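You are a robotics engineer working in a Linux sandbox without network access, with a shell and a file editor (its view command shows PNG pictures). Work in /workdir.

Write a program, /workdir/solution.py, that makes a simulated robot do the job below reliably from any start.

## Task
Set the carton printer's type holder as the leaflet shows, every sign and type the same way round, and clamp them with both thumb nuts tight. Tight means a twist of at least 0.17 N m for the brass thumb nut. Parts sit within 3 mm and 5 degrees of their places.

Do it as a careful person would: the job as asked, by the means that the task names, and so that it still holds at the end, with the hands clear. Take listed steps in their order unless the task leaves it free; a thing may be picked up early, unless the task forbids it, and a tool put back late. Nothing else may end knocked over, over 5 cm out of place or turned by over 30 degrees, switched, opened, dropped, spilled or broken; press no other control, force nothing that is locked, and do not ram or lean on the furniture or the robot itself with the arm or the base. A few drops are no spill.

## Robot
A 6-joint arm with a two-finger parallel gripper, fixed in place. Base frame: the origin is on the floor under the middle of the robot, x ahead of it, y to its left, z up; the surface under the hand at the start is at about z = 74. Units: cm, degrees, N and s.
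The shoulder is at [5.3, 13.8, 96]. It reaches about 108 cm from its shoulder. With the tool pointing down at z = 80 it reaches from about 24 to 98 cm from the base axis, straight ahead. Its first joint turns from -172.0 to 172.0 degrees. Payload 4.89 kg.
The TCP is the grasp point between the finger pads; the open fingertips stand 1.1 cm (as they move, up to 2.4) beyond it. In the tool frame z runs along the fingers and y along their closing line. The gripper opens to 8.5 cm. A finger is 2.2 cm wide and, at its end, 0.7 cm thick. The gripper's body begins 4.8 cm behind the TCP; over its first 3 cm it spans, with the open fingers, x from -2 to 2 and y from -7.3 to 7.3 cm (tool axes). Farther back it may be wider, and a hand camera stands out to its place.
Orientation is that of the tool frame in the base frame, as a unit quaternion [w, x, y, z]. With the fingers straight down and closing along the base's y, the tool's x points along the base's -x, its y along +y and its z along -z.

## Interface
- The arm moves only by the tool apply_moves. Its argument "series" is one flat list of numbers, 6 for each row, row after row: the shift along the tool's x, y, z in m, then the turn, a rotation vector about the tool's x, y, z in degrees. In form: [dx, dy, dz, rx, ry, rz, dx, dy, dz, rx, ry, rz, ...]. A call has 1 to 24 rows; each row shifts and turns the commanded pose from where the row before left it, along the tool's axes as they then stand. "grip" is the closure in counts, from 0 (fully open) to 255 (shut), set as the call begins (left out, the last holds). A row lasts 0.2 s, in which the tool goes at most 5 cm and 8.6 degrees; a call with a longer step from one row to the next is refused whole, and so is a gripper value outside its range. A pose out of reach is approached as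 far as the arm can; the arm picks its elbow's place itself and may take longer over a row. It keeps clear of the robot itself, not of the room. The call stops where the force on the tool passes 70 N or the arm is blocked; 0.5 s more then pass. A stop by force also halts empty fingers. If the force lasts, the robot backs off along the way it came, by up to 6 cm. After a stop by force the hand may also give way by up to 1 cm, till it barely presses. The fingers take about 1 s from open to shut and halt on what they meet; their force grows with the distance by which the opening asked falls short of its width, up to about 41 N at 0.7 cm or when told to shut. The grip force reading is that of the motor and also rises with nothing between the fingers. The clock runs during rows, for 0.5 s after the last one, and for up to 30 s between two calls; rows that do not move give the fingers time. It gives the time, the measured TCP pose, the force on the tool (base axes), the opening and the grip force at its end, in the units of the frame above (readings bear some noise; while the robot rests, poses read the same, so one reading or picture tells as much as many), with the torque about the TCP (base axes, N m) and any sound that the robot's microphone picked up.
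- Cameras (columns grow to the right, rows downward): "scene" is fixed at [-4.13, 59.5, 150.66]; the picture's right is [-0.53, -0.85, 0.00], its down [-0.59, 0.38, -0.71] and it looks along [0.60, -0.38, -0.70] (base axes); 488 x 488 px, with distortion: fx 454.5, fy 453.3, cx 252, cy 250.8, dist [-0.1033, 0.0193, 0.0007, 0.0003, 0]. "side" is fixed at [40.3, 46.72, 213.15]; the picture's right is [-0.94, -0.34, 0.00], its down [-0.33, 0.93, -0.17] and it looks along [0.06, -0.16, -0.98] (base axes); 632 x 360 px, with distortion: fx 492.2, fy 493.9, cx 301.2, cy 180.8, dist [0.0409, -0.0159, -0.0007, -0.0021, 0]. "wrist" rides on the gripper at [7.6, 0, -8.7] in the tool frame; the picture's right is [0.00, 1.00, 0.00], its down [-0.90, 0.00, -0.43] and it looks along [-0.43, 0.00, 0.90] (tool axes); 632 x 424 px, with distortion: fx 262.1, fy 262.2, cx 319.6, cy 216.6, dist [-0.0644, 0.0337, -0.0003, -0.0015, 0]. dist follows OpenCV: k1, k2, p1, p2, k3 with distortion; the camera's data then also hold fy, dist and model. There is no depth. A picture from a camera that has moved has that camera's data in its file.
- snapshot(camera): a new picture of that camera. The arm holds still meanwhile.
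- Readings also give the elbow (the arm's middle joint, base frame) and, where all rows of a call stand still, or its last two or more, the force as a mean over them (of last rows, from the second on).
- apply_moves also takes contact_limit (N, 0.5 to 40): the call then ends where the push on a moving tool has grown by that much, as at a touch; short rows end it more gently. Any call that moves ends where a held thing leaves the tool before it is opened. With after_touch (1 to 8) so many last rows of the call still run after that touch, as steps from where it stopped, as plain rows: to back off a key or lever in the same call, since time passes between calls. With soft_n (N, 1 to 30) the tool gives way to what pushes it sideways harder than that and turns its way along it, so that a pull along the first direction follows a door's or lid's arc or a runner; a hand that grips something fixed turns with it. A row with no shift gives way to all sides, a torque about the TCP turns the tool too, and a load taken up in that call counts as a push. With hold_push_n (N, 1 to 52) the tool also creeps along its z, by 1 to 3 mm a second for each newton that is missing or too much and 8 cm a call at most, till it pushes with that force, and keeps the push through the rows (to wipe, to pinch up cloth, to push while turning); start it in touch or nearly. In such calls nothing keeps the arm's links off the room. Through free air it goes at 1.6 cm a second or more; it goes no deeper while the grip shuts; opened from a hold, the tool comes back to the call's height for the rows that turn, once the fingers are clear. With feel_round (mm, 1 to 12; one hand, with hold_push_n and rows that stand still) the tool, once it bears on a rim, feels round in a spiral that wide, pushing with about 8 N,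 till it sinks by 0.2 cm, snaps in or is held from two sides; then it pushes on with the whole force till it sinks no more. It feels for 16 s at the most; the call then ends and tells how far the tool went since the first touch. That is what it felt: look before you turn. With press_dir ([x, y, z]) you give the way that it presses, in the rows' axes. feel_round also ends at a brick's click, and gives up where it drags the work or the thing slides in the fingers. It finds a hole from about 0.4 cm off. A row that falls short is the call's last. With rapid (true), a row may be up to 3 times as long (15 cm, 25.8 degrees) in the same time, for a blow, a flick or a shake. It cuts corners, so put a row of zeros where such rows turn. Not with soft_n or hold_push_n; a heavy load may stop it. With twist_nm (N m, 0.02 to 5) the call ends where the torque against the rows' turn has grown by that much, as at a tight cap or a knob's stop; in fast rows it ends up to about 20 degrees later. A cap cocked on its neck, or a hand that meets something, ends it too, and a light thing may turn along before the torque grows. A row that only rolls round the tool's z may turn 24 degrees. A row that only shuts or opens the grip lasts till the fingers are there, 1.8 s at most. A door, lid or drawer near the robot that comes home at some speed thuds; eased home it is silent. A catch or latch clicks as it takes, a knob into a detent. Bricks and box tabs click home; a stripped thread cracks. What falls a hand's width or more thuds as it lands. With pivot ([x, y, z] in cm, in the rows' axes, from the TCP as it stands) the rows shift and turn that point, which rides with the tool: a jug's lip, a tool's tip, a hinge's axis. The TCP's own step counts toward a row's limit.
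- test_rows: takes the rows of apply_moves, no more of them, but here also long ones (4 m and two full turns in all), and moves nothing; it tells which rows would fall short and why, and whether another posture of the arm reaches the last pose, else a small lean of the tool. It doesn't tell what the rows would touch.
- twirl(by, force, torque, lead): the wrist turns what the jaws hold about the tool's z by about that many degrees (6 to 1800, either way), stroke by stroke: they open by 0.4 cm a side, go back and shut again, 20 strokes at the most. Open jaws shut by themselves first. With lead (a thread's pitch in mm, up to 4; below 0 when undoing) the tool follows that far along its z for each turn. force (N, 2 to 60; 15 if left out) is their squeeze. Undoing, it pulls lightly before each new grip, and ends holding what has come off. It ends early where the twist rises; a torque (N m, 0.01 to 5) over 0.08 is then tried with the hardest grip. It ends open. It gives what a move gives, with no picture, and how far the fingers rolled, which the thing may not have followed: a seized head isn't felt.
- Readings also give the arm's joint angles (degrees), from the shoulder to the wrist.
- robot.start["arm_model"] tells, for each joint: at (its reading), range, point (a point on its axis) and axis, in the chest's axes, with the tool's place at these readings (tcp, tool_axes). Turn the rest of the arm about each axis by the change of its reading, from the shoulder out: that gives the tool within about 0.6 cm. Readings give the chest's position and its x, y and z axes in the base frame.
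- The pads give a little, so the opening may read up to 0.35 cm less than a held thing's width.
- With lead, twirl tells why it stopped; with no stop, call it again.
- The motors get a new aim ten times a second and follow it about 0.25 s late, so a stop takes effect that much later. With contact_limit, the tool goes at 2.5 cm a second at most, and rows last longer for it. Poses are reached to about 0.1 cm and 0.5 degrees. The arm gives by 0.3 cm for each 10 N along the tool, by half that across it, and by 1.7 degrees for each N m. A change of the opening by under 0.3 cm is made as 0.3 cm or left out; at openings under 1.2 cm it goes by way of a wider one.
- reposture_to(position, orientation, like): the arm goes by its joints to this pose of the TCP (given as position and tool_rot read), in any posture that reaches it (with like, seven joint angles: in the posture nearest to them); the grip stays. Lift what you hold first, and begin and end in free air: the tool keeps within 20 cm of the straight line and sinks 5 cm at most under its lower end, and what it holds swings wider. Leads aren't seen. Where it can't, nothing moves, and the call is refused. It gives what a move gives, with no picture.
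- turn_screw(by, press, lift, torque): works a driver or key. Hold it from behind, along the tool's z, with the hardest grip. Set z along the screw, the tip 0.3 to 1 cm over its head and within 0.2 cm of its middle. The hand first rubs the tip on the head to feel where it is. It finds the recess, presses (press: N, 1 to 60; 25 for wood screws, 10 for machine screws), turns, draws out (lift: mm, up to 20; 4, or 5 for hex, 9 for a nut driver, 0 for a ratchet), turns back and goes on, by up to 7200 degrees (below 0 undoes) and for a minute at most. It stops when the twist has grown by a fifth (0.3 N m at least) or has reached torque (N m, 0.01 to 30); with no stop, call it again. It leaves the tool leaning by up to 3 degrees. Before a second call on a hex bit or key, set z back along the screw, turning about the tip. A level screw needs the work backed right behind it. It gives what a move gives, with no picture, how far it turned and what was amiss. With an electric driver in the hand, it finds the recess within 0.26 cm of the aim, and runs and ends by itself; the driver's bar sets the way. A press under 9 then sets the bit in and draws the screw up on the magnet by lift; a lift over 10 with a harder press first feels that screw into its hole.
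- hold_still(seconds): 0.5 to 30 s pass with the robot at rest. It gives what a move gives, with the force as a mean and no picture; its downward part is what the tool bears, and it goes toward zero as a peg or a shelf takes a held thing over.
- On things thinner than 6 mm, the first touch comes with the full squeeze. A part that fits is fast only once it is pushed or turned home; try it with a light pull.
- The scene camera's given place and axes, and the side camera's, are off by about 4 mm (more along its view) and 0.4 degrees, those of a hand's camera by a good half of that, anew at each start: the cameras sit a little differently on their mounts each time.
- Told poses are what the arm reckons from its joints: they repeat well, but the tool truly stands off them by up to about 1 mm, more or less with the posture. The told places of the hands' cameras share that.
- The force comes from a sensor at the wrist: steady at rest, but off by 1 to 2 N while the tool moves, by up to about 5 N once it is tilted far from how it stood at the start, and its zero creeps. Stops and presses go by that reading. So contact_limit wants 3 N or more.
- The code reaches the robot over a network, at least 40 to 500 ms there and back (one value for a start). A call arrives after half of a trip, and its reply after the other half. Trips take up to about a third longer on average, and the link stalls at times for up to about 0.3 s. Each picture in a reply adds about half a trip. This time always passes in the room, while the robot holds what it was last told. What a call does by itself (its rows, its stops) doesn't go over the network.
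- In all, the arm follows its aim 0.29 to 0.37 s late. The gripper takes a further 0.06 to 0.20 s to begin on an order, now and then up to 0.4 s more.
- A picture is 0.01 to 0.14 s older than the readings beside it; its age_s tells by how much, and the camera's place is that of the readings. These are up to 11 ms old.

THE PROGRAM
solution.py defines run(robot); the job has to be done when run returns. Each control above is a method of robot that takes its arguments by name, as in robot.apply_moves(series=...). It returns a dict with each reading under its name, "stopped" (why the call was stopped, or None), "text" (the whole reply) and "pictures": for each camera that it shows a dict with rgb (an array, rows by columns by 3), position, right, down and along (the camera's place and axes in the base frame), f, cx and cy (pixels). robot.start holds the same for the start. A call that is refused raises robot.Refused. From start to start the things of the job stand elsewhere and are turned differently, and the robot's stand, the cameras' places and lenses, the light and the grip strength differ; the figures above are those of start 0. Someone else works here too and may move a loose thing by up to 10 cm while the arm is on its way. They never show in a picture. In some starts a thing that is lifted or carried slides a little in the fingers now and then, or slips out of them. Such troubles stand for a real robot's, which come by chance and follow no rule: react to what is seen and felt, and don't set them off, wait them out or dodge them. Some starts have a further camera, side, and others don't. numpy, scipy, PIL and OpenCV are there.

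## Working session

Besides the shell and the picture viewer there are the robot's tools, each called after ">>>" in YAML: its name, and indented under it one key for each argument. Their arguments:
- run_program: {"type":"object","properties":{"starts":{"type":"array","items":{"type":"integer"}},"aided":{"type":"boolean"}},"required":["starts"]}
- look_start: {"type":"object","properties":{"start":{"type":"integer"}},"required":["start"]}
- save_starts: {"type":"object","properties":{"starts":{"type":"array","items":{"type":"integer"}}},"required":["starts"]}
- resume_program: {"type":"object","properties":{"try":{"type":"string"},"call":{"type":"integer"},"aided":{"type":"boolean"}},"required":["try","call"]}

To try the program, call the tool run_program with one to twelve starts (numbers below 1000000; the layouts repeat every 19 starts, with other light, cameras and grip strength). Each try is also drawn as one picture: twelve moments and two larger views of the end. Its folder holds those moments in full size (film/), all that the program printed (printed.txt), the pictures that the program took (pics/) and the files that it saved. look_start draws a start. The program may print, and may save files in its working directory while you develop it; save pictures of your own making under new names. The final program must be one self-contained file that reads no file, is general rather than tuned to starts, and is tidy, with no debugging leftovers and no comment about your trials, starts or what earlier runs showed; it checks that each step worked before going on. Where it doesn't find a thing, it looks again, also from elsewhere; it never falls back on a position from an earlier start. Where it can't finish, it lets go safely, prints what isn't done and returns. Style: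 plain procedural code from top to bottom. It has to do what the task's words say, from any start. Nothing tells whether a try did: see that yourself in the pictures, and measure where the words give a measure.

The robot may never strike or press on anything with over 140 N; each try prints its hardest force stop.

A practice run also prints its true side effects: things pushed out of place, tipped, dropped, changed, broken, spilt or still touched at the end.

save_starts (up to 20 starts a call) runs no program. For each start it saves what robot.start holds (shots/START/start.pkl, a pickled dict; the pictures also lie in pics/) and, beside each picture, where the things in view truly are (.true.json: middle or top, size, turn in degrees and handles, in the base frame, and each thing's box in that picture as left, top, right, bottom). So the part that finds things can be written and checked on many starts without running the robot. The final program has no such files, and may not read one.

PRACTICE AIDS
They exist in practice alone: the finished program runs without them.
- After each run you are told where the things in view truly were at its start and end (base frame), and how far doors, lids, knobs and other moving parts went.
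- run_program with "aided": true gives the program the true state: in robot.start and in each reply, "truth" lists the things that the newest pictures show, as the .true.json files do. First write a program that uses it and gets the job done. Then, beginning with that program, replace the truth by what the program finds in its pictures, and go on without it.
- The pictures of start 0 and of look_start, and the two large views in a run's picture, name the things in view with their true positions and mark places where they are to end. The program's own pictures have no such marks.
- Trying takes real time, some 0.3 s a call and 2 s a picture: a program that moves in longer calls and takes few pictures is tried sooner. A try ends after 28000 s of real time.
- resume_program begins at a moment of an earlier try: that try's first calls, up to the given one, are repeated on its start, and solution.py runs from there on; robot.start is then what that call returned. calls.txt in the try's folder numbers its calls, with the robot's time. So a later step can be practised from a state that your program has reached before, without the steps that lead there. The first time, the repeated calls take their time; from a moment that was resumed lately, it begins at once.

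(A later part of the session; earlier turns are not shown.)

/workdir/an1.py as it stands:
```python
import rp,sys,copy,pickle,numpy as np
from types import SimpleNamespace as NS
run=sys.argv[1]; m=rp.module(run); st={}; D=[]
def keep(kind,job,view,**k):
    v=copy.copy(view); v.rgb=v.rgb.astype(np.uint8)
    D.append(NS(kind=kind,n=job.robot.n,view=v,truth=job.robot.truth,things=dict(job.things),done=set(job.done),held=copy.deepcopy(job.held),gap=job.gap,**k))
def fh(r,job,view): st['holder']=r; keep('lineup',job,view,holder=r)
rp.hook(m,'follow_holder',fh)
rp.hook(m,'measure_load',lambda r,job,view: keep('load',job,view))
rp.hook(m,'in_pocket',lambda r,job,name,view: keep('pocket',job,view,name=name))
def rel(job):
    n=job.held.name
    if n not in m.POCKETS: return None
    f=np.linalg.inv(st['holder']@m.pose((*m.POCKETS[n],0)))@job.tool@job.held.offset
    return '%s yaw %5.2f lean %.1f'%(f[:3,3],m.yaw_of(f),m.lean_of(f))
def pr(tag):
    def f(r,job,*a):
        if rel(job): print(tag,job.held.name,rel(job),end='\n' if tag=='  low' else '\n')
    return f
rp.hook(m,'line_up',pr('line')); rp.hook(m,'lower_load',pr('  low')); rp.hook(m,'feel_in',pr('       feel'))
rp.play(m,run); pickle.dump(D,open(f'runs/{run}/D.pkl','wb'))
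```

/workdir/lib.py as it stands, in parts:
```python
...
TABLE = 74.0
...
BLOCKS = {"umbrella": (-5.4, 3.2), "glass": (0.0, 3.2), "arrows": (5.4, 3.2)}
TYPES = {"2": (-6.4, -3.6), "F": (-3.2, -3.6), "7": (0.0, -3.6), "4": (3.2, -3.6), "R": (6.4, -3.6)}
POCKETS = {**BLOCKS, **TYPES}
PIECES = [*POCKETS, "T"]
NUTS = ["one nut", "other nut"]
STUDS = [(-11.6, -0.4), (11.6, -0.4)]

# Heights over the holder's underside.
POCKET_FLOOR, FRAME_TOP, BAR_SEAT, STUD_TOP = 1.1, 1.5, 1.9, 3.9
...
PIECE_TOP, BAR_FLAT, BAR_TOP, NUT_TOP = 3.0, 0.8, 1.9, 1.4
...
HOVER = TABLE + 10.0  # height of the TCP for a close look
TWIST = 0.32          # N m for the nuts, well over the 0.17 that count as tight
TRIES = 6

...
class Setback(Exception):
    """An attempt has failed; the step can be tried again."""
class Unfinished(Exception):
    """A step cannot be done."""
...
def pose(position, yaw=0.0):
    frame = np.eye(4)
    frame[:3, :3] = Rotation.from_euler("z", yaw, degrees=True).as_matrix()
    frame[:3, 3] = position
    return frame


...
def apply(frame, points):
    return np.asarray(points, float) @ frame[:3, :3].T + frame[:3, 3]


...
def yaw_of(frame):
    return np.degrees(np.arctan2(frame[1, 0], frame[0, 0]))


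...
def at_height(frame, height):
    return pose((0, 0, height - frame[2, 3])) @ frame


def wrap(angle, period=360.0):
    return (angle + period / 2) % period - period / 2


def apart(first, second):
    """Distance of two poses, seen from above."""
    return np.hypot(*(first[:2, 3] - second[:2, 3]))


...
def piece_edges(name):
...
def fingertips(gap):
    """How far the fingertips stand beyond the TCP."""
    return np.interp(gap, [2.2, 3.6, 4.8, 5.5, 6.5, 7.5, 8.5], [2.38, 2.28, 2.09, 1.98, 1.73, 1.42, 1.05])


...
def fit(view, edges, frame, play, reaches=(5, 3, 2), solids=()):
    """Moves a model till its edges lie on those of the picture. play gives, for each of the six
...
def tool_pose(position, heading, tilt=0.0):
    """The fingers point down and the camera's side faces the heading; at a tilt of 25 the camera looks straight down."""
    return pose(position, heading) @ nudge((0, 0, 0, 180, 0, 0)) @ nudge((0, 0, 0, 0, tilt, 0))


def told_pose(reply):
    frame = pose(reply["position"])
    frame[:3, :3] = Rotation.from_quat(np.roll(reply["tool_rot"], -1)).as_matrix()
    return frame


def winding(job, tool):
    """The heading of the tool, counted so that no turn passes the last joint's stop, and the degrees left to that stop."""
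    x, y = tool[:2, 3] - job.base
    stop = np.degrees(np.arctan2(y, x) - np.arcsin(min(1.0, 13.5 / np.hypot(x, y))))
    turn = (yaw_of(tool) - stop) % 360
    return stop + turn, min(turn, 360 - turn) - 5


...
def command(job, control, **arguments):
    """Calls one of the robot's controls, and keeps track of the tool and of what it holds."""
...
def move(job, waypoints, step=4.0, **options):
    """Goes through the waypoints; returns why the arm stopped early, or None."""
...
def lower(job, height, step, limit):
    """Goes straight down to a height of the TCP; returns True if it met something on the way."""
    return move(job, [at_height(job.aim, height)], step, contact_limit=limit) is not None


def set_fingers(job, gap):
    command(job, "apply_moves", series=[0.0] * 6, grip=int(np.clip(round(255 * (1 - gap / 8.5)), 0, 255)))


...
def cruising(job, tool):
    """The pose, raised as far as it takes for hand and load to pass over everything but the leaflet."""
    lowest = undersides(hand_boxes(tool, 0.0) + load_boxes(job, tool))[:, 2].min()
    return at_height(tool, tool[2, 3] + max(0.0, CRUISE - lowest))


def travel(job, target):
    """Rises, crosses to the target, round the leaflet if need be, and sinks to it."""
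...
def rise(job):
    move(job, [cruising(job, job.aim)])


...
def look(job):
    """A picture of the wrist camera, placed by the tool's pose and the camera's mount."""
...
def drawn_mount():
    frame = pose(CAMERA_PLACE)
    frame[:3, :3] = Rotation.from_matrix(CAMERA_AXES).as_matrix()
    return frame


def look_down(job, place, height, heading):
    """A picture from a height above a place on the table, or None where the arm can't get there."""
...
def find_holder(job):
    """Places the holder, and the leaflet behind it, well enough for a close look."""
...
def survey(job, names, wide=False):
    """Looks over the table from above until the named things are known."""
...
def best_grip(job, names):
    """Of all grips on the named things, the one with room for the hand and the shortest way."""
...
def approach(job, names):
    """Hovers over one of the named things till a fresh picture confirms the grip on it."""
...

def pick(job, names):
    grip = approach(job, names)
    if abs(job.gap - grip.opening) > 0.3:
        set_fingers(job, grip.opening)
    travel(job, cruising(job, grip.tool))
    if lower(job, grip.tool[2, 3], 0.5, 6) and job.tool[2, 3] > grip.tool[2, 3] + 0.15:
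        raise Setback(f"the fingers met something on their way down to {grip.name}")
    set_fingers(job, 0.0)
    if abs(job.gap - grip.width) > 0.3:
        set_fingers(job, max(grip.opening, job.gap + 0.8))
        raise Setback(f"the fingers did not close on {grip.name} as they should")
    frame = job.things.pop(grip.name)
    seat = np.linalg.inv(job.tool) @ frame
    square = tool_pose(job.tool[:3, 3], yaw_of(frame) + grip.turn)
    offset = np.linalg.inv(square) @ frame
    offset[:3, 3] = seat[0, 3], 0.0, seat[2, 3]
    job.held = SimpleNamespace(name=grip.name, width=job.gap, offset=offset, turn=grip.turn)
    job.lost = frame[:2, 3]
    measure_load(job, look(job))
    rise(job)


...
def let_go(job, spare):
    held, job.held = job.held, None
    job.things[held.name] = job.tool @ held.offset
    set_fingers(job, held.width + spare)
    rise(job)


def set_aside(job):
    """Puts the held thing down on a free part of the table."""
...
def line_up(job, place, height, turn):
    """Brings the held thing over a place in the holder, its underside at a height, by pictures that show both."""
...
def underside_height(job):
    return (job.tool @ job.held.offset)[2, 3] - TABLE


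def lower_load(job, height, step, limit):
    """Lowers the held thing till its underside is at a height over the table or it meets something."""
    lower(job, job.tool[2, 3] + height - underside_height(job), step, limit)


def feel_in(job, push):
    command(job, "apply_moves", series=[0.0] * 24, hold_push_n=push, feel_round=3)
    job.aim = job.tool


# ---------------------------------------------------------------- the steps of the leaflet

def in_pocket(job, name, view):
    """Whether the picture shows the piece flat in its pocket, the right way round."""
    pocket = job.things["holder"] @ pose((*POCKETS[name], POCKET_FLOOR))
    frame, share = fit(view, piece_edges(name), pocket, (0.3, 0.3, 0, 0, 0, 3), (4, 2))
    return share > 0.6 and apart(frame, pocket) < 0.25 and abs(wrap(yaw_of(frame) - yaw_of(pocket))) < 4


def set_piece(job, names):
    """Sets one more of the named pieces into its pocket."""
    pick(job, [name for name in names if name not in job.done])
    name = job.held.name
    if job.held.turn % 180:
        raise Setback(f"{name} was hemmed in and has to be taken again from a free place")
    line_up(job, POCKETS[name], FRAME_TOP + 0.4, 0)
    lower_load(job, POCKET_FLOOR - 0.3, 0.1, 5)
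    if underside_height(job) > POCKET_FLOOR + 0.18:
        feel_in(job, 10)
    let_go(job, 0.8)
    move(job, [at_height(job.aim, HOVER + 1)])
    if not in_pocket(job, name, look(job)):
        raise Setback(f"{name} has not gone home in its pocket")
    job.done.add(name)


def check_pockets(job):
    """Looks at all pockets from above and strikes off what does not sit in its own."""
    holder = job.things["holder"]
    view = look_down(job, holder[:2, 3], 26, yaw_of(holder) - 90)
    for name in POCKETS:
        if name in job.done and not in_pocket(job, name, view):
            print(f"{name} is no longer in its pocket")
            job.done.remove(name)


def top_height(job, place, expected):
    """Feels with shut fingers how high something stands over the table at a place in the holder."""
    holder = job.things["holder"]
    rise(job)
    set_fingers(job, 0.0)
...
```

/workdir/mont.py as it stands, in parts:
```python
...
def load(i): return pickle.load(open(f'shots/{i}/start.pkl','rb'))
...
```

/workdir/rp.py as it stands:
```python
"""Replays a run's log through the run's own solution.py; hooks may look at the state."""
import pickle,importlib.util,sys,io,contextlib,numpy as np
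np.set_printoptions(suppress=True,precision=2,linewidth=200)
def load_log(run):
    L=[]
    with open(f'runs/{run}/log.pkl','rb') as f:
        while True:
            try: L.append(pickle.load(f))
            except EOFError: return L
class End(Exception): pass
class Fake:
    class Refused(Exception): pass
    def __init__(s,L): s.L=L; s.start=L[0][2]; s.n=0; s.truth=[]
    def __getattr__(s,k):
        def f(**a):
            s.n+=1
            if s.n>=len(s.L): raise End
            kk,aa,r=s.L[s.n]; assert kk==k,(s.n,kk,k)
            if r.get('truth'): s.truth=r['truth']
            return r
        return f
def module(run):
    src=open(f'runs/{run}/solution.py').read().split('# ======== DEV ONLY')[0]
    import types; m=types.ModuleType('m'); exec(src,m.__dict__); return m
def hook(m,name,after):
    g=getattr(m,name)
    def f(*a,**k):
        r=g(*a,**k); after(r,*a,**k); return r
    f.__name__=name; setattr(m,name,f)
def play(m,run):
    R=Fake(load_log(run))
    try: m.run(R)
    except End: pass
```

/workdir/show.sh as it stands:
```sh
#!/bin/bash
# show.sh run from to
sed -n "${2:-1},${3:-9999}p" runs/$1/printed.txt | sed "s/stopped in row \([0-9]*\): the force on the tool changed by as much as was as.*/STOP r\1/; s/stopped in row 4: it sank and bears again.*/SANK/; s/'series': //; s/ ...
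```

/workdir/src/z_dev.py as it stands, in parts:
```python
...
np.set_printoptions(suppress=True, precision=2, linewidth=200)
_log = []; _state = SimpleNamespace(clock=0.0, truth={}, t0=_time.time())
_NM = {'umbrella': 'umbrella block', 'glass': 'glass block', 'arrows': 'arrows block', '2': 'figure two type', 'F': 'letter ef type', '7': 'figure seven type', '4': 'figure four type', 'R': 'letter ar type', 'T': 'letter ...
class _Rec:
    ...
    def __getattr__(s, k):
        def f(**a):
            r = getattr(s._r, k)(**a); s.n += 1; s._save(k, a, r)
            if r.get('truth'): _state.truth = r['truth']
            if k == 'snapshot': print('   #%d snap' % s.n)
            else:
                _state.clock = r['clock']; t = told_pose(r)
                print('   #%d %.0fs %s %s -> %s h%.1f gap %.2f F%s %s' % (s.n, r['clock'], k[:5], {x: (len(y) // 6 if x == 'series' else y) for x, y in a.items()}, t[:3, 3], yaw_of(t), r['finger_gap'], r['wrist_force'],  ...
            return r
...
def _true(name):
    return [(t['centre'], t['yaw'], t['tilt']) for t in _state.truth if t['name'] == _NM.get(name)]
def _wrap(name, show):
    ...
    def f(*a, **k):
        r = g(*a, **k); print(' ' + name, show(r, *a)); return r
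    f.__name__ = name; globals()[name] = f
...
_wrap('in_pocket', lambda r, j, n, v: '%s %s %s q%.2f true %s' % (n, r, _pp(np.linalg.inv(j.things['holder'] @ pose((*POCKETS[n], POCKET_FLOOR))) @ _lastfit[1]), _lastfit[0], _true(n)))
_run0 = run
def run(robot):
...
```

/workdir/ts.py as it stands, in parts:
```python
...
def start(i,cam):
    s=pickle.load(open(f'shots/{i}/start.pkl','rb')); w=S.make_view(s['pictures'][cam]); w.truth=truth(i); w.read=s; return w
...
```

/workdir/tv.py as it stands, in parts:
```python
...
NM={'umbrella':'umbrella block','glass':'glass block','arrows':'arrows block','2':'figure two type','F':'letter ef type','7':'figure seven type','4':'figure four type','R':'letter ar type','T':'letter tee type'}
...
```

```bash
cd /workdir; while pgrep -f an1.py >/dev/null; do sleep 3; done; cat /tmp/a[2-4].txt | grep -v "^line"
```

```text
  low umbrella [-0.03  0.01  1.11] yaw -0.61 lean 0.2
  low glass [-0.09  0.07  1.6 ] yaw  0.03 lean 0.1
       feel glass [0.1  0.01 0.88] yaw -0.07 lean 1.0
  low arrows [-0.04 -0.03  1.58] yaw -0.18 lean 0.0
       feel arrows [0.04 0.08 1.21] yaw -0.29 lean 0.6
  low 7 [-0.04  0.02  1.1 ] yaw -0.09 lean 0.5
  low 2 [0.04 0.02 1.09] yaw -0.12 lean 0.1
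  low F [-0.03 -0.02  1.11] yaw -0.02 lean 0.3
  low 4 [0.03 0.01 1.6 ] yaw  0.11 lean 0.1
       feel 4 [-0.1  -0.1   1.07] yaw  0.00 lean 0.1
  low R [0.01 0.07 1.61] yaw -0.05 lean 0.2
       feel R [0.16 0.06 1.08] yaw -0.67 lean 0.0
the bar does not lie flat on the pieces' feet
bar is not where it was
bar is not where it was
bar is not where it was
the arm was stopped on its way: the pose is out of reach
Giving up: not found: bar
Not done: bar, one nut, other nut
  low glass [0.05 0.02 1.66] yaw -0.25 lean 0.2
       feel glass [0.01 0.04 1.18] yaw  0.78 lean 0.5
  low umbrella [0.01 0.06 1.1 ] yaw  0.62 lean 0.3
  low arrows [ 0.   -0.04  1.11] yaw -0.22 lean 0.1
  low 4 [-0.02 -0.01  1.09] yaw -0.11 lean 0.1
  low R [0.06 0.01 1.09] yaw -0.21 lean 0.2
  low 7 [-0.05  0.07  1.56] yaw -0.49 lean 0.2
       feel 7 [-0.    0.04  1.09] yaw  0.80 lean 1.4
  low F [0.03 0.05 1.07] yaw -0.11 lean 0.2
  low 2 [ 0.09 -0.05  1.59] yaw  0.36 lean 0.3
       feel 2 [ 0.07 -0.16  1.13] yaw  0.51 lean 1.0
other nut is not where it was
The holder is set and clamped.
the fingers met something on their way down to glass
  low glass [0.05 0.05 1.12] yaw -0.09 lean 0.3
  low umbrella [0.01 0.   1.13] yaw -0.08 lean 0.3
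  low arrows [ 0.01 -0.01  1.12] yaw -0.41 lean 0.3
  low 4 [ 0.02 -0.06  1.08] yaw -0.02 lean 0.3
  low F [0.03 0.01 1.62] yaw -0.54 lean 0.3
       feel F [-0.09 -0.06  1.11] yaw  0.08 lean 0.1
  low R [0.1  0.05 1.59] yaw  0.09 lean 0.0
       feel R [ 0.03 -0.1   1.13] yaw -0.27 lean 0.9
  low 7 [0.03 0.03 1.07] yaw -0.25 lean 0.2
  low 2 [ 0.09 -0.03  1.09] yaw -0.09 lean 0.3
The holder is set and clamped.
```

```bash
cd /workdir; export OMP_NUM_THREADS=1 OPENBLAS_NUM_THREADS=1; (time python an1.py 013_start0 >/dev/null) 2>&1 | grep real; cat > an2.py <<'E'
import pickle,sys,numpy as np,lib as S
from tv import NM
for run in sys.argv[1:]:
    D=pickle.load(open(f'runs/{run}/D.pkl','rb'))
    for d in D:
        if d.kind!='pocket': continue
        v=d.view; v.rgb=v.rgb.astype(np.float32)
        P=d.things['holder']@S.pose((*S.POCKETS[d.name],S.POCKET_FLOOR))
        E=S.piece_edges(d.name); E=E[E[:,6]!=S.WARM]
        up=S.pose((0,0,2.9)); E2=E.copy(); E2[:,4:6]-=2.9
        f,q=S.fit(v,E2,P@up,(0.3,0.3,0.2,4,4,3),(4,2,2))
        r=np.linalg.inv(P@up)@f
        t=[t for t in d.truth if t['name']==NM[d.name]][0]
        print(run[-6:],d.n,'%-8s'%d.name,'h%.0f'%(v.frame[2,3]-74),np.round(r[:3,3],2),np.round(S.Rotation.from_matrix(r[:3,:3]).as_rotvec(degrees=True),1),'q%.2f'%q,'TILT %s'%t['tilt'] if t['tilt'] else '')
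E
python an2.py 014_start2 014_start1 014_start4 013_start0
```

```text
real	0m53.123s
start2 35 umbrella h19 [-0.22 -0.08  0.49] [0.2 2.9 0.3] q0.89 
start2 54 glass    h20 [ 0.08 -0.04  0.08] [-0.5 -1.1  0.1] q1.00 
start2 73 arrows   h19 [0.25 0.06 0.33] [-0.5  4.7 -0. ] q1.00 TILT 6
start2 90 7        h20 [-0.11  0.02  0.26] [-0.2  1.6 -0.2] q1.00 
start2 108 2        h19 [0.   0.02 0.07] [ 0.7  0.7 -0.1] q0.98 
start2 127 F        h19 [ 0.17 -0.01  0.4 ] [-0.7 -1.1  0.5] q1.00 
start2 146 4        h19 [-0.14 -0.08  0.15] [0.6 1.8 0.1] q1.00 
start2 164 R        h19 [0.16 0.05 0.14] [-0.  -0.2  0.2] q1.00 
start2 166 umbrella h26 [-0.01 -0.06 -0.04] [0.7 0.1 0. ] q1.00 
start2 166 glass    h26 [ 0.05 -0.09  0.24] [-0.9  0.5  0.1] q0.99 
start2 166 arrows   h26 [0.18 0.03 0.3 ] [ 0.4  6.5 -0. ] q1.00 TILT 6
start2 166 2        h26 [0.07 0.03 0.06] [-0.  -0.7  0. ] q0.98 
start2 166 F        h26 [-0.01  0.02  0.15] [-1.4  0.4  0. ] q1.00 
start2 166 7        h26 [0.02 0.04 0.19] [-0.8  1.  -0.3] q1.00 
start2 166 4        h26 [-0.09 -0.07  0.13] [ 2.6 -0.   0.2] q1.00 
start2 166 R        h26 [0.01 0.08 0.2 ] [-0.3  2.3 -0.1] q1.00 
start1 35 glass    h20 [-0.04 -0.01  0.09] [-0.3  2.2  0.1] q1.00 
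start1 58 umbrella h20 [-0.02  0.02  0.07] [ 0.9 -1.8  0.2] q1.00 
start1 76 arrows   h20 [-0.07  0.02  0.17] [ 0.   2.1 -0.2] q1.00 
start1 94 2        h20 [-0.   -0.12  0.12] [-0.3  2.3 -0.1] q1.00 
start1 115 F        h20 [-0.1   0.02  0.27] [-1.2  2.3 -1.1] q1.00 
start1 143 7        h20 [0.12 0.05 0.26] [-1.4 -1.7  0.8] q1.00 
start1 161 4        h20 [0.13 0.08 0.14] [ 0.1 -1.9  0.3] q1.00 
start1 183 R        h20 [0.08 0.1  0.08] [-0.4  0.2  0.5] q1.00 
start1 185 umbrella h26 [-0.08  0.06 -0.05] [ 0.9 -0.6  0.2] q1.00 
start1 185 glass    h26 [ 0.   -0.01  0.28] [-1.2  0.4  0.1] q0.99 
start1 185 arrows   h26 [-0.02  0.    0.12] [ 0.9  1.  -0.2] q1.00 
start1 185 2        h26 [ 0.05 -0.06  0.  ] [-0.2 -1.5  0.2] q1.00 
start1 185 F        h26 [0.03 0.09 0.18] [-2.5  0.6 -0.2] q1.00 
start1 185 7        h26 [-0.04  0.09  0.46] [ 0.8 -0.3  0.1] q1.00 
start1 185 4        h26 [0.01 0.06 0.1 ] [0.7 0.3 0.3] q1.00 
start1 185 R        h26 [-0.06  0.11  0.25] [-0.1  3.8  0. ] q1.00 
start1 246 umbrella h26 [-0.03 -0.02  0.1 ] [ 0.7 -1.7  0.2] q1.00 
start1 246 glass    h26 [0.02 0.03 0.09] [-0.5  0.1  0.1] q1.00 
start1 246 arrows   h26 [-0.01 -0.02  0.08] [0.9 1.7 0. ] q1.00 
start1 246 2        h26 [ 0.08 -0.08  0.06] [-0.3 -1.3  0.3] q1.00 
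start1 246 F        h26 [0.03 0.08 0.15] [-2.2 -0.9 -0.1] q1.00 
start1 246 7        h26 [-0.05  0.09  0.3 ] [-1.6 -0.2  0.2] q1.00 
start1 246 4        h26 [-0.01 -0.05  0.14] [2.3 0.4 0.5] q1.00 
start1 246 R        h26 [-0.03  0.08  0.19] [-0.4  3.6 -0.3] q1.00 
start4 40 glass    h20 [0.02 0.01 0.12] [ 0.2 -2.6  0.1] q1.00 
start4 58 umbrella h20 [ 0.02 -0.03  0.19] [ 0.5 -2.1  0.1] q1.00 
start4 76 arrows   h20 [-0.1  -0.03  0.14] [-0.2  2.1 -0.3] q1.00 
start4 94 4        h20 [ 0.05 -0.03  0.13] [ 1.1 -2.1 -0.3] q1.00 
start4 113 F        h20 [-0.19 -0.02  0.3 ] [-1.7  1.5 -0.4] q1.00 
start4 132 R        h20 [ 0.01 -0.08  0.1 ] [ 0.4  1.5 -0.1] q1.00 
start4 150 7        h20 [-0.06  0.04  0.08] [-0.8 -0.4 -1.1] q1.00 
start4 168 2        h20 [-0.03  0.07  0.06] [ 1.8 -0.5 -0.1] q0.98 
start4 170 umbrella h26 [-0.05 -0.03 -0.02] [ 0.6 -1.1  0.1] q1.00 
start4 170 glass    h26 [-0.    0.01  0.23] [-1.   0.7  0. ] q0.99 
start4 170 arrows   h26 [-0.08 -0.03  0.17] [ 2.  1. -0.] q1.00 
start4 170 2        h26 [0.03 0.03 0.02] [-0.3 -1.3 -0.1] q1.00 
start4 170 F        h26 [-0.01 -0.01  0.15] [-1.4  0.2  0.5] q1.00 
start4 170 7        h26 [0.04 0.08 0.27] [-0.4  1.  -0.5] q1.00 
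start4 170 4        h26 [-0.01 -0.01  0.06] [ 0.8 -0.6  0.1] q1.00 
start4 170 R        h26 [-0.09 -0.03  0.18] [-0.1  3.2 -0.2] q1.00 
start4 232 umbrella h26 [-0.02 -0.04  0.07] [ 1.1 -2.  -0.1] q1.00 
start4 232 glass    h26 [0.01 0.02 0.09] [-0.4  0.4 -0. ] q0.99 
start4 232 arrows   h26 [-0.04 -0.01  0.06] [1.4 1.8 0.1] q1.00 
start4 232 2        h26 [0.06 0.07 0.08] [-0.4 -1.3 -0.1] q1.00 
start4 232 F        h26 [-0.    0.    0.13] [-1.6 -0.3  0.6] q1.00 
start4 232 7        h26 [0.05 0.09 0.17] [-1.   0.5 -0.7] q1.00 
start4 232 4        h26 [0.   0.01 0.06] [ 0.6 -0.6  0.1] q1.00 
start4 232 R        h26 [-0.07 -0.01  0.15] [-0.7  3.4 -0.4] q1.00 
start0 33 umbrella h20 [-0.17  0.02  0.24] [-0.1  2.   0.5] q0.93 
start0 51 glass    h20 [-0.    0.08  0.1 ] [-0.3 -1.6 -0.2] q0.99 
start0 72 arrows   h20 [-0.    0.09  0.13] [-0.3 -1.5 -0.1] q1.00 
start0 89 F        h20 [-0.11 -0.04  0.34] [-1.6  1.  -0.8] q1.00 
start0 113 2        h20 [-0.01  0.03  0.09] [0.9 0.6 0.4] q0.98 
start0 131 R        h20 [ 0.12 -0.03  0.14] [-0.2 -1.  -0.1] q1.00 
start0 148 7        h20 [-0.15 -0.01  0.42] [-0.2  2.8 -0.1] q1.00 
start0 167 4        h20 [ 0.15 -0.    0.27] [ 0.8 13.   0.1] q0.98 TILT 12
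start0 191 4        h19 [0.21 0.03 0.29] [ 1.7 12.   0.2] q0.98 TILT 11
start0 210 4        h19 [0.15 0.02 0.37] [ 1.3 13.1  1.3] q0.98 TILT 11
start0 234 4        h19 [0.18 0.03 0.29] [ 1.4 12.9  0.9] q0.98 TILT 12
start0 251 4        h18 [ 0.09 -0.01  0.12] [-4.5 -0.5 -4.3] q0.20 TILT 11
start0 275 4        h19 [-0.01 -0.04  0.05] [ -0.7 -13.7  -0.4] q0.18 TILT 10
```

```bash
cd /workdir; python - <<'E'
def sub(f,a,b):
    s=open(f).read(); assert s.count(a)==1,(f,a,s.count(a)); open(f,'w').write(s.replace(a,b))
sub('src/g_handle.py','''def pick(job, names):
    grip = approach(job, names)
    if abs''','''def pick(job, grip):
    if abs''')
open('src/h_job.py','w').write('''# ---------------------------------------------------------------- the steps of the leaflet

def top_height(job, place, expected):
    """Feels with shut fingers how high something stands over the table at a place in the holder."""
    holder = job.things["holder"]
    set_fingers(job, 0.0)
    tools = [tool_pose(apply(holder, (*place, 0)), yaw_of(holder) + turn) for turn in (0, 180)]
    travel(job, cruising(job, min(tools, key=lambda tool: abs(winding(job, tool)[0] - winding(job, job.aim)[0]))))
    lower(job, TABLE + expected - 0.4 + fingertips(0), 0.1, 6)
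    height = job.tool[2, 3] - fingertips(0) - TABLE
    rise(job)
    return height


def in_pocket(job, name, view):
    """Whether the picture shows the piece in its pocket, the right way round."""
    pocket = job.things["holder"] @ pose((*POCKETS[name], POCKET_FLOOR))
    frame, share = fit(view, piece_edges(name), pocket, (0.3, 0.3, 0, 0, 0, 3), (4, 2))
    return share > 0.6 and apart(frame, pocket) < 0.3 and abs(wrap(yaw_of(frame) - yaw_of(pocket))) < 4


def stands_flat(job, name):
    return top_height(job, POCKETS[name], POCKET_FLOOR + PIECE_TOP) < POCKET_FLOOR + PIECE_TOP + 0.16


def set_piece(job, names):
    """Sets one more of the named pieces into its pocket."""
    grip = approach(job, [name for name in names if name not in job.done])
    name, base = grip.name, job.things[grip.name][2, 3]
    pick(job, grip)
    if grip.turn % 180 or base > TABLE + 0.3:
        raise Setback(f"{name} has to be taken afresh from a free place on the table")
    line_up(job, POCKETS[name], FRAME_TOP + 0.4, 0)
    lower_load(job, POCKET_FLOOR - 0.3, 0.1, 5)
    if underside_height(job) > POCKET_FLOOR + 0.12:
        feel_in(job, 8)
    let_go(job, 0.8)
    move(job, [at_height(job.aim, HOVER + 1)])
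    if not (in_pocket(job, name, look(job)) and stands_flat(job, name)):
        raise Setback(f"{name} has not gone home in its pocket")
    job.done.add(name)


def check_pockets(job):
    """Looks at all pockets from above and strikes off what does not sit in its own."""
    holder = job.things["holder"]
    view = look_down(job, holder[:2, 3], 26, yaw_of(holder) - 90)
    astray = [name for name in POCKETS if not in_pocket(job, name, view)]
    if astray:
        job.done.difference_update(astray)
        raise Setback(f"no longer in their pockets: {', '.join(astray)}")


def set_bar(job):
    pick(job, approach(job, ["bar"]))
    middle = np.mean(STUDS, axis=0)
    turned = wrap(yaw_of(job.tool @ job.held.offset) - yaw_of(job.things["holder"]))
    line_up(job, middle, STUD_TOP + 0.5, 180 * (abs(turned) > 90))
    lower_load(job, BAR_SEAT + 0.6, 0.12, 6)
    if underside_height(job) > BAR_SEAT + 1.0:
        feel_in(job, 10)
    if underside_height(job) > BAR_SEAT + 1.0:
        raise Setback("the bar has not gone on to the studs")
    let_go(job, 0.7)
    seat = top_height(job, middle, BAR_SEAT + BAR_TOP) - BAR_TOP
    job.things["bar"] = job.things["holder"] @ pose((*middle, seat))
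    if seat > BAR_SEAT + 0.18:
        pick(job, best_grip(job, ["bar"]))
        set_aside(job)
        job.done.difference_update([name for name in POCKETS if not stands_flat(job, name)])
        raise Setback("the bar did not lie flat on the pieces' feet")
    job.done.add("bar")


def set_nut(job, stud):
    pick(job, approach(job, [name for name in NUTS if name not in job.done]))
    name, holder = job.held.name, job.things["holder"]
    heading = yaw_of(holder) + 180 * (stud[0] > 0)
    job.held.offset = np.linalg.inv(tool_pose((0, 0, 0), 0)) @ pose(job.held.offset[:3, 3] * (1, -1, -1))
    line_up(job, stud, STUD_TOP + 0.4, heading - yaw_of(holder))
    lower_load(job, STUD_TOP - 0.6, 0.1, 5)
    feel_in(job, 8)
    if underside_height(job) > STUD_TOP - 0.25:
        raise Setback("the nut has not found the stud")
    job.held = None
    screw_down(job)
    rise(job)
    job.things[name] = holder @ pose((*stud, BAR_SEAT + BAR_FLAT))
    job.done.add(name)


def screw_down(job):
    for _ in range(5):
        if command(job, "twirl", by=1800, lead=1.0, torque=TWIST)["stopped"]:
            break
    job.aim = job.tool


def recover(job):
    """Gets the hand empty and clear of everything."""
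    for _ in range(2):
        try:
            rise(job)
            if job.held:
                set_aside(job)
            return
        except Setback as setback:
            print(setback)


def next_step(job):
    if not job.done.issuperset(BLOCKS):
        set_piece(job, BLOCKS)
    elif not job.done.issuperset(TYPES):
        set_piece(job, TYPES)
    elif "bar" not in job.done:
        check_pockets(job)
        set_bar(job)
    else:
        set_nut(job, STUDS[len(job.done.intersection(NUTS))])


def persist(job, step):
    for _ in range(TRIES):
        try:
            return step(job)
        except Setback as setback:
            print(setback)
            recover(job)
    raise Unfinished(f"a step failed {TRIES} times over")


def do_job(job):
    find_holder(job)
    persist(job, calibrate)
    survey(job, [*PIECES, "bar", *NUTS])
    for _ in range(2 * len(PARTS)):
        if not job.done.issuperset(PARTS):
            persist(job, next_step)
    persist(job, check_pockets)


def run(robot):
    tool = told_pose(robot.start)
    job = SimpleNamespace(robot=robot, tool=tool, aim=tool, gap=robot.start["finger_gap"], mount=drawn_mount(),
                          base=np.array(robot.start["arm_model"]["point"][0][:2]),
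                          things={}, done=set(), held=None, lost=None)
    try:
        do_job(job)
    except (Unfinished, robot.Refused) as reason:
        print(f"Giving up: {reason}")
        recover(job)
    undone = [name for name in PARTS if name not in job.done]
    print(f"Not done: {', '.join(undone)}" if undone else "The holder is set and clamped.")
''')
sub('src/a_head.py','NUTS = ["one nut", "other nut"]\n','NUTS = ["one nut", "other nut"]\nPARTS = [*POCKETS, "bar", *NUTS]\n')
sub('src/a_head.py','TRIES = 6','TRIES = 8')
s=open('src/z_dev.py').read()
s=s.replace("_log = [];","""import builtins as _b
def _dp(*a):
    with open('dev.txt', 'a') as f: _b.print(*a, file=f)
def print(*a):
    _dp(*a); _b.print('#%d' % _state.n, *a)
_log = [];""").replace("clock=0.0,","clock=0.0, n=0,").replace("s.n += 1;","s.n += 1; _state.n = s.n;")
s=s.replace("print('   #","_dp('   #").replace("r = g(*a, **k); print(' '","r = g(*a, **k); _dp(' '")
s=s.replace("_run0 = run","""def _slid(r, j, v):
    x = j.held.offset[0, 3]
    if not hasattr(j.held, '_x'): j.held._x = x
    if abs(x - j.held._x) > 0.12: print('DEV slid', j.held.name, '%.2f -> %.2f' % (j.held._x, x), _true(j.held.name)); j.held._x = x
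    return ''
_ml = measure_load
def measure_load(j, v, *a):
    r = _ml(j, v, *a); _slid(r, j, v); return r
_run0 = run""")
open('src/z_dev.py','w').write(s)
E
cat > build.sh <<'E'
#!/bin/bash
# build.sh [final | extra dev files]
cd /workdir
cat src/[a-h]_*.py > lib.py
cp lib.py solution.py
if [ "$1" != final ]; then cat src/z_dev.py "$@" >> solution.py; fi
python -c "import solution" 
E
cat > src/x_notwirl.py <<'E'
def screw_down(job):
    set_fingers(job, 3.5)
E
sed -i 's#runs/$1/printed.txt#runs/$1/dev.txt#' show.sh
./build.sh src/x_notwirl.py
```

```text
(no output)
```

>>> run_program:
  starts: [5,6,7,8,9,10]
  aided: true

```text
start 5: the program ran to its end; ended at 527 s after 305 calls; force stops 0; side effects: none; picture: runs/015_start5/film.png
truly, at the start (base frame, cm): type holder middle [66.2, 22.8, 76.0], turned -53.0 degrees; arrows block middle [46.3, 35.1, 75.5], turned -73.0 degrees; glass block middle [41.1, 27.0, 75.5], turned 16.0 degrees; umbrella block middle [50.3, 46.7, 75.5], turned 180.0 degrees; letter ar type middle [85.8, 6.2, 75.5], turned 102.0 degrees; figure four type middle [77.8, -7.1, 75.5], turned 24.0 degrees; figure seven type middle [73.7, -1.2, 75.5], turned 55.0 degrees; letter ef type middle [54.7, -1.2, 75.5], turned 35.0 degrees; figure two type middle [75.9, -16.3, 75.5], turned 63.0 degrees; clamp bar middle [59.1, 12.7, 74.9], turned -43.0 degrees; brass thumb nut middle [46.2, 12.9, 74.7], turned -17.0 degrees; brass thumb nut middle [32.5, 23.4, 74.7], turned -113.0 degrees; leaflet middle [81.6, 42.2, 87.3], turned -45.0 degrees; letter tee type middle [70.0, -7.8, 75.5], turned -45.0 degrees
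truly, at the end (base frame, cm): type holder middle [66.2, 22.8, 76.0], turned -53.0 degrees; arrows block middle [72.0, 20.4, 76.6], turned -53.0 degrees; glass block middle [68.7, 24.7, 76.6], turned -53.0 degrees; umbrella block middle [65.5, 29.1, 76.6], turned -52.0 degrees; letter ar type middle [67.2, 15.5, 76.6], turned -53.0 degrees; figure four type middle [65.3, 18.0, 76.6], turned -53.0 degrees; figure seven type middle [63.2, 20.6, 76.6], turned -53.0 degrees; letter ef type middle [61.4, 23.2, 76.6], turned -53.0 degrees; figure two type middle [59.4, 25.7, 76.6], turned -53.0 degrees; clamp bar middle [65.9, 22.5, 76.9], turned -53.0 degrees; brass thumb nut middle [58.9, 31.8, 78.0], turned -174.0 degrees; brass thumb nut middle [72.8, 13.3, 78.0], turned 82.0 degrees; leaflet middle [81.6, 42.2, 87.3], turned -45.0 degrees; letter tee type middle [70.0, -7.8, 75.5], turned -45.0 degrees
#234 the holder is not where it was
#250 the holder is not where it was
#282 the holder is not where it was
#305 The holder is set and clamped.
#305 real time 902

start 6: the program ran to its end; ended at 524 s after 266 calls; force stops 0; side effects: none; picture: runs/015_start6/film.png
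truly, at the start (base frame, cm): type holder middle [57.6, 36.4, 76.0], turned -45.0 degrees; arrows block middle [36.7, 44.0, 75.5], turned 52.0 degrees; glass block middle [45.4, 51.0, 75.5], turned 29.0 degrees; umbrella block middle [36.7, 64.6, 75.5], turned -176.0 degrees; letter ar type middle [80.8, 13.1, 75.5], turned 120.0 degrees; figure four type middle [76.8, 3.8, 75.5], turned 83.0 degrees; figure seven type middle [71.4, 21.6, 75.5], turned 8.0 degrees; letter ef type middle [19.8, 54.4, 75.5], turned -167.0 degrees; figure two type middle [55.5, 16.5, 75.5], turned -63.0 degrees; clamp bar middle [32.1, 36.9, 74.9], turned -43.0 degrees; brass thumb nut middle [33.2, 54.8, 74.7], turned -155.0 degrees; brass thumb nut middle [48.1, 27.7, 74.7], turned -145.0 degrees; leaflet middle [66.1, 54.9, 87.3], turned -48.0 degrees
truly, at the end (base frame, cm): type holder middle [57.5, 36.4, 76.0], turned -45.0 degrees; arrows block middle [63.6, 34.8, 76.6], turned -45.0 degrees; glass block middle [59.8, 38.6, 76.6], turned -45.0 degrees; umbrella block middle [56.0, 42.4, 76.6], turned -45.0 degrees; letter ar type middle [59.6, 29.3, 76.6], turned -45.0 degrees; figure four type middle [57.3, 31.6, 76.6], turned -45.0 degrees; figure seven type middle [55.0, 33.8, 76.6], turned -44.0 degrees; letter ef type middle [52.7, 36.1, 76.6], turned -45.0 degrees; figure two type middle [50.5, 38.2, 76.6], turned -45.0 degrees; clamp bar middle [57.3, 36.0, 76.9], turned -45.0 degrees; brass thumb nut middle [65.5, 27.9, 78.0], turned 29.0 degrees; brass thumb nut middle [49.1, 44.3, 78.0], turned -150.0 degrees; leaflet middle [66.1, 54.9, 87.3], turned -48.0 degrees; letter tee type middle [59.4, 9.9, 75.5], turned -45.0 degrees
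#68 the fingers did not close on umbrella as they should
#266 The holder is set and clamped.
#266 real time 848

start 7: the program ran to its end; ended at 277 s after 161 calls; force stops 0; side effects: none; picture: runs/015_start7/film.png
truly, at the start (base frame, cm): type holder middle [63.8, 40.3, 76.0], turned -46.0 degrees; arrows block middle [40.2, 63.0, 75.5], turned 66.0 degrees; glass block middle [44.2, 51.1, 75.5], turned 158.0 degrees; umbrella block middle [56.7, 66.4, 75.5], turned 61.0 degrees; letter ar type middle [81.0, 24.0, 75.5], turned -63.0 degrees; figure four type middle [83.4, 8.7, 75.5], turned -7.0 degrees; figure seven type middle [79.5, 31.6, 75.5], turned -32.0 degrees; letter ef type middle [45.6, 42.8, 75.5], turned 123.0 degrees; figure two type middle [97.7, 17.5, 75.5], turned -138.0 degrees; clamp bar middle [59.1, 30.7, 74.9], turned -46.0 degrees; brass thumb nut middle [59.2, 16.8, 74.7], turned 23.0 degrees; brass thumb nut middle [53.4, 24.7, 74.7], turned -172.0 degrees; letter tee type middle [70.0, 13.4, 75.5], turned -45.0 degrees
truly, at the end (base frame, cm): type holder middle [63.8, 40.3, 76.0], turned -46.0 degrees; arrows block middle [69.8, 38.7, 76.6], turned -46.0 degrees; glass block middle [66.1, 42.5, 76.6], turned -46.0 degrees; umbrella block middle [62.3, 46.4, 76.6], turned -46.0 degrees; letter ar type middle [65.7, 33.3, 76.6], turned -46.0 degrees; figure four type middle [83.4, 8.7, 75.5], turned -7.0 degrees; figure seven type middle [61.3, 37.8, 76.6], turned -46.0 degrees; letter ef type middle [58.9, 40.1, 76.6], turned -46.0 degrees; figure two type middle [97.7, 17.5, 75.5], turned -138.0 degrees; clamp bar middle [59.1, 30.7, 74.9], turned -46.0 degrees; brass thumb nut middle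 [59.2, 16.8, 74.7], turned 23.0 degrees; brass thumb nut middle [53.4, 24.7, 74.7], turned -172.0 degrees; letter tee type middle [70.0, 13.4, 75.5], turned -45.0 degrees; leaflet middle [86.8, 57.9, 87.3], turned -56.0 degrees
#10 the arm was stopped on its way: the pose is out of reach
#118 DEV slid F 0.03 -> 0.26 [([59.0, 40.1, 79.9], -46.0, 0)]
#154 the arm was stopped on its way: the pose is out of reach
#155 the arm was stopped on its way: the pose is out of reach
#156 the arm was stopped on its way: the pose is out of reach
#157 the arm was stopped on its way: the pose is out of reach
#158 the arm was stopped on its way: the pose is out of reach
#159 the arm was stopped on its way: the pose is out of reach
#160 the arm was stopped on its way: the pose is out of reach
#161 the arm was stopped on its way: the pose is out of reach
#161 Giving up: a step failed 8 times over
#161 Not done: 2, 4, bar, one nut, other nut
#161 real time 412

start 8: the program ran to its end; ended at 433 s after 261 calls; force stops 0; side effects: none; picture: runs/015_start8/film.png
truly, at the start (base frame, cm): type holder middle [65.9, 36.4, 76.0], turned -44.0 degrees; arrows block middle [44.2, 54.3, 75.5], turned 167.0 degrees; glass block middle [55.8, 52.1, 75.5], turned -48.0 degrees; umbrella block middle [38.1, 31.6, 75.5], turned 26.0 degrees; letter ar type middle [76.1, 16.3, 75.5], turned -80.0 degrees; figure four type middle [92.2, 31.5, 75.5], turned -40.0 degrees; figure seven type middle [80.0, 24.5, 75.5], turned 14.0 degrees; letter ef type middle [50.5, 20.1, 75.5], turned -105.0 degrees; figure two type middle [43.5, 25.0, 75.5], turned 153.0 degrees; clamp bar middle [52.3, 31.6, 74.9], turned -52.0 degrees; brass thumb nut middle [29.9, 40.1, 74.7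], turned -114.0 degrees; brass thumb nut middle [68.3, 16.9, 74.7], turned -22.0 degrees; letter tee type middle [66.5, 9.9, 75.5], turned -45.0 degrees
truly, at the end (base frame, cm): type holder middle [65.9, 36.4, 76.0], turned -44.0 degrees; arrows block middle [72.0, 35.1, 76.6], turned -44.0 degrees; glass block middle [68.1, 38.7, 76.6], turned -43.0 degrees; umbrella block middle [64.2, 42.4, 76.6], turned -44.0 degrees; letter ar type middle [68.1, 29.4, 76.6], turned -44.0 degrees; figure four type middle [65.8, 31.6, 76.6], turned -44.0 degrees; figure seven type middle [63.4, 33.8, 76.6], turned -43.0 degrees; letter ef type middle [61.1, 36.0, 76.6], turned -44.0 degrees; figure two type middle [58.8, 38.3, 76.6], turned -44.0 degrees; clamp bar middle [65.6, 36.1, 76.9], turned -43.0 degrees; brass thumb nut middle [74.0, 28.1, 78.0], turned 62.0 degrees; brass thumb nut middle [57.2, 44.1, 78.0], turned -28.0 degrees; leaflet middle [75.9, 57.9, 87.3], turned -50.0 degrees; letter tee type middle [66.5, 9.9, 75.5], turned -45.0 degrees
#10 the arm was stopped on its way: the pose is out of reach
#261 The holder is set and clamped.
#261 real time 724

start 9: the program ran to its end; ended at 377 s after 195 calls; force stops 0; side effects: none; picture: runs/015_start9/film.png
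truly, at the start (base frame, cm): type holder middle [60.4, 38.8, 76.0], turned -47.0 degrees; arrows block middle [24.8, 55.6, 75.5], turned -82.0 degrees; glass block middle [25.5, 37.8, 75.5], turned -153.0 degrees; umbrella block middle [45.5, 64.7, 75.5], turned 84.0 degrees; letter ar type middle [67.4, 20.2, 75.5], turned -64.0 degrees; figure four type middle [87.5, 19.0, 75.5], turned 11.0 degrees; figure seven type middle [78.2, 6.6, 75.5], turned 160.0 degrees; letter ef type middle [36.4, 27.7, 75.5], turned 158.0 degrees; figure two type middle [79.0, 27.1, 75.5], turned -45.0 degrees; clamp bar middle [41.6, 34.1, 74.9], turned -41.0 degrees; brass thumb nut middle [50.1, 57.6, 74.7], turned -7.0 degrees; brass thumb nut middle [41.7, 22.0, 74.7], turned -124.0 degrees
truly, at the end (base frame, cm): type holder middle [60.4, 38.8, 76.0], turned -47.0 degrees; arrows block middle [66.4, 37.0, 76.6], turned -47.0 degrees; glass block middle [62.6, 41.0, 76.6], turned -47.0 degrees; umbrella block middle [59.0, 44.9, 76.6], turned -47.0 degrees; letter ar type middle [67.9, 20.4, 75.5], turned -67.0 degrees; figure four type middle [87.5, 19.0, 75.5], turned 11.0 degrees; figure seven type middle [78.2, 6.6, 75.5], turned 160.0 degrees; letter ef type middle [36.4, 27.7, 75.5], turned 158.0 degrees; figure two type middle [78.3, 26.5, 75.5], turned -45.0 degrees; clamp bar middle [41.6, 34.1, 74.9], turned -41.0 degrees; brass thumb nut middle [50.1, 57.6, 74.7], turned -7.0 degrees; brass thumb nut middle [41.7, 22.0, 74.7], turned -124.0 degrees; letter tee type middle [59.4, 9.9, 75.5], turned -45.0 degrees; leaflet middle [75.5, 55.4, 87.3], turned -42.0 degrees
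#25 DEV slid glass 0.09 -> 0.40 [([62.8, 40.9, 79.8], -47.0, 1)]
#47 DEV slid arrows 0.01 -> 0.51 [([66.4, 37.0, 79.5], -47.0, 3)]
#54 arrows has not gone home in its pocket
#57 arrows is not where it was
#65 umbrella has to be taken afresh from a free place on the table
#100 arrows is not where it was
#109 arrows has to be taken afresh from a free place on the table
#142 the fingers did not close on 2 as they should
#145 2 is not where it was
#151 the fingers did not close on R as they should
#158 the fingers did not close on R as they should
#165 the fingers did not close on R as they should
#172 the fingers did not close on R as they should
#179 the fingers did not close on R as they should
#186 the fingers did not close on R as they should
#193 the fingers did not close on R as they should
#194 Giving up: a step failed 8 times over
#195 Not done: 2, F, 7, 4, R, bar, one nut, other nut
#195 real time 573

start 10: the program ran to its end; ended at 467 s after 253 calls; force stops 0; side effects: none; picture: runs/015_start10/film.png
truly, at the start (base frame, cm): type holder middle [53.5, 30.6, 76.0], turned -42.0 degrees; arrows block middle [45.0, 49.0, 75.5], turned 48.0 degrees; glass block middle [26.5, 44.7, 75.5], turned -172.0 degrees; umbrella block middle [28.9, 21.0, 75.5], turned -54.0 degrees; letter ar type middle [71.8, 5.7, 75.5], turned 149.0 degrees; figure four type middle [82.3, -3.6, 75.5], turned -159.0 degrees; figure seven type middle [62.8, 4.8, 75.5], turned 26.0 degrees; letter ef type middle [31.2, 35.9, 75.5], turned 112.0 degrees; figure two type middle [87.6, 16.9, 75.5], turned -121.0 degrees; clamp bar middle [46.7, 14.4, 74.9], turned 112.0 degrees; brass thumb nut middle [38.9, 6.2, 74.7], turned -83.0 degrees; brass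 thumb nut middle [65.0, 10.5, 74.7], turned -113.0 degrees; letter tee type middle [55.9, -0.7, 75.5], turned -45.0 degrees
truly, at the end (base frame, cm): type holder middle [53.5, 30.6, 76.0], turned -42.0 degrees; arrows block middle [59.6, 29.3, 76.6], turned -42.0 degrees; glass block middle [55.6, 33.0, 76.6], turned -42.0 degrees; umbrella block middle [51.6, 36.7, 76.6], turned -42.0 degrees; letter ar type middle [55.7, 23.6, 76.6], turned -42.0 degrees; figure four type middle [53.3, 25.8, 76.6], turned -43.0 degrees; figure seven type middle [51.0, 28.0, 76.6], turned -43.0 degrees; letter ef type middle [48.7, 30.0, 76.6], turned -42.0 degrees; figure two type middle [46.3, 32.2, 76.6], turned -43.0 degrees; clamp bar middle [53.2, 30.3, 76.9], turned 137.0 degrees; brass thumb nut middle [61.8, 22.5, 78.0], turned 93.0 degrees; brass thumb nut middle [44.6, 38.1, 78.0], turned -118.0 degrees; leaflet middle [71.9, 44.4, 87.3], turned -41.0 degrees; letter tee type middle [55.9, -0.7, 75.5], turned -45.0 degrees
#253 The holder is set and clamped.
#253 real time 775
```

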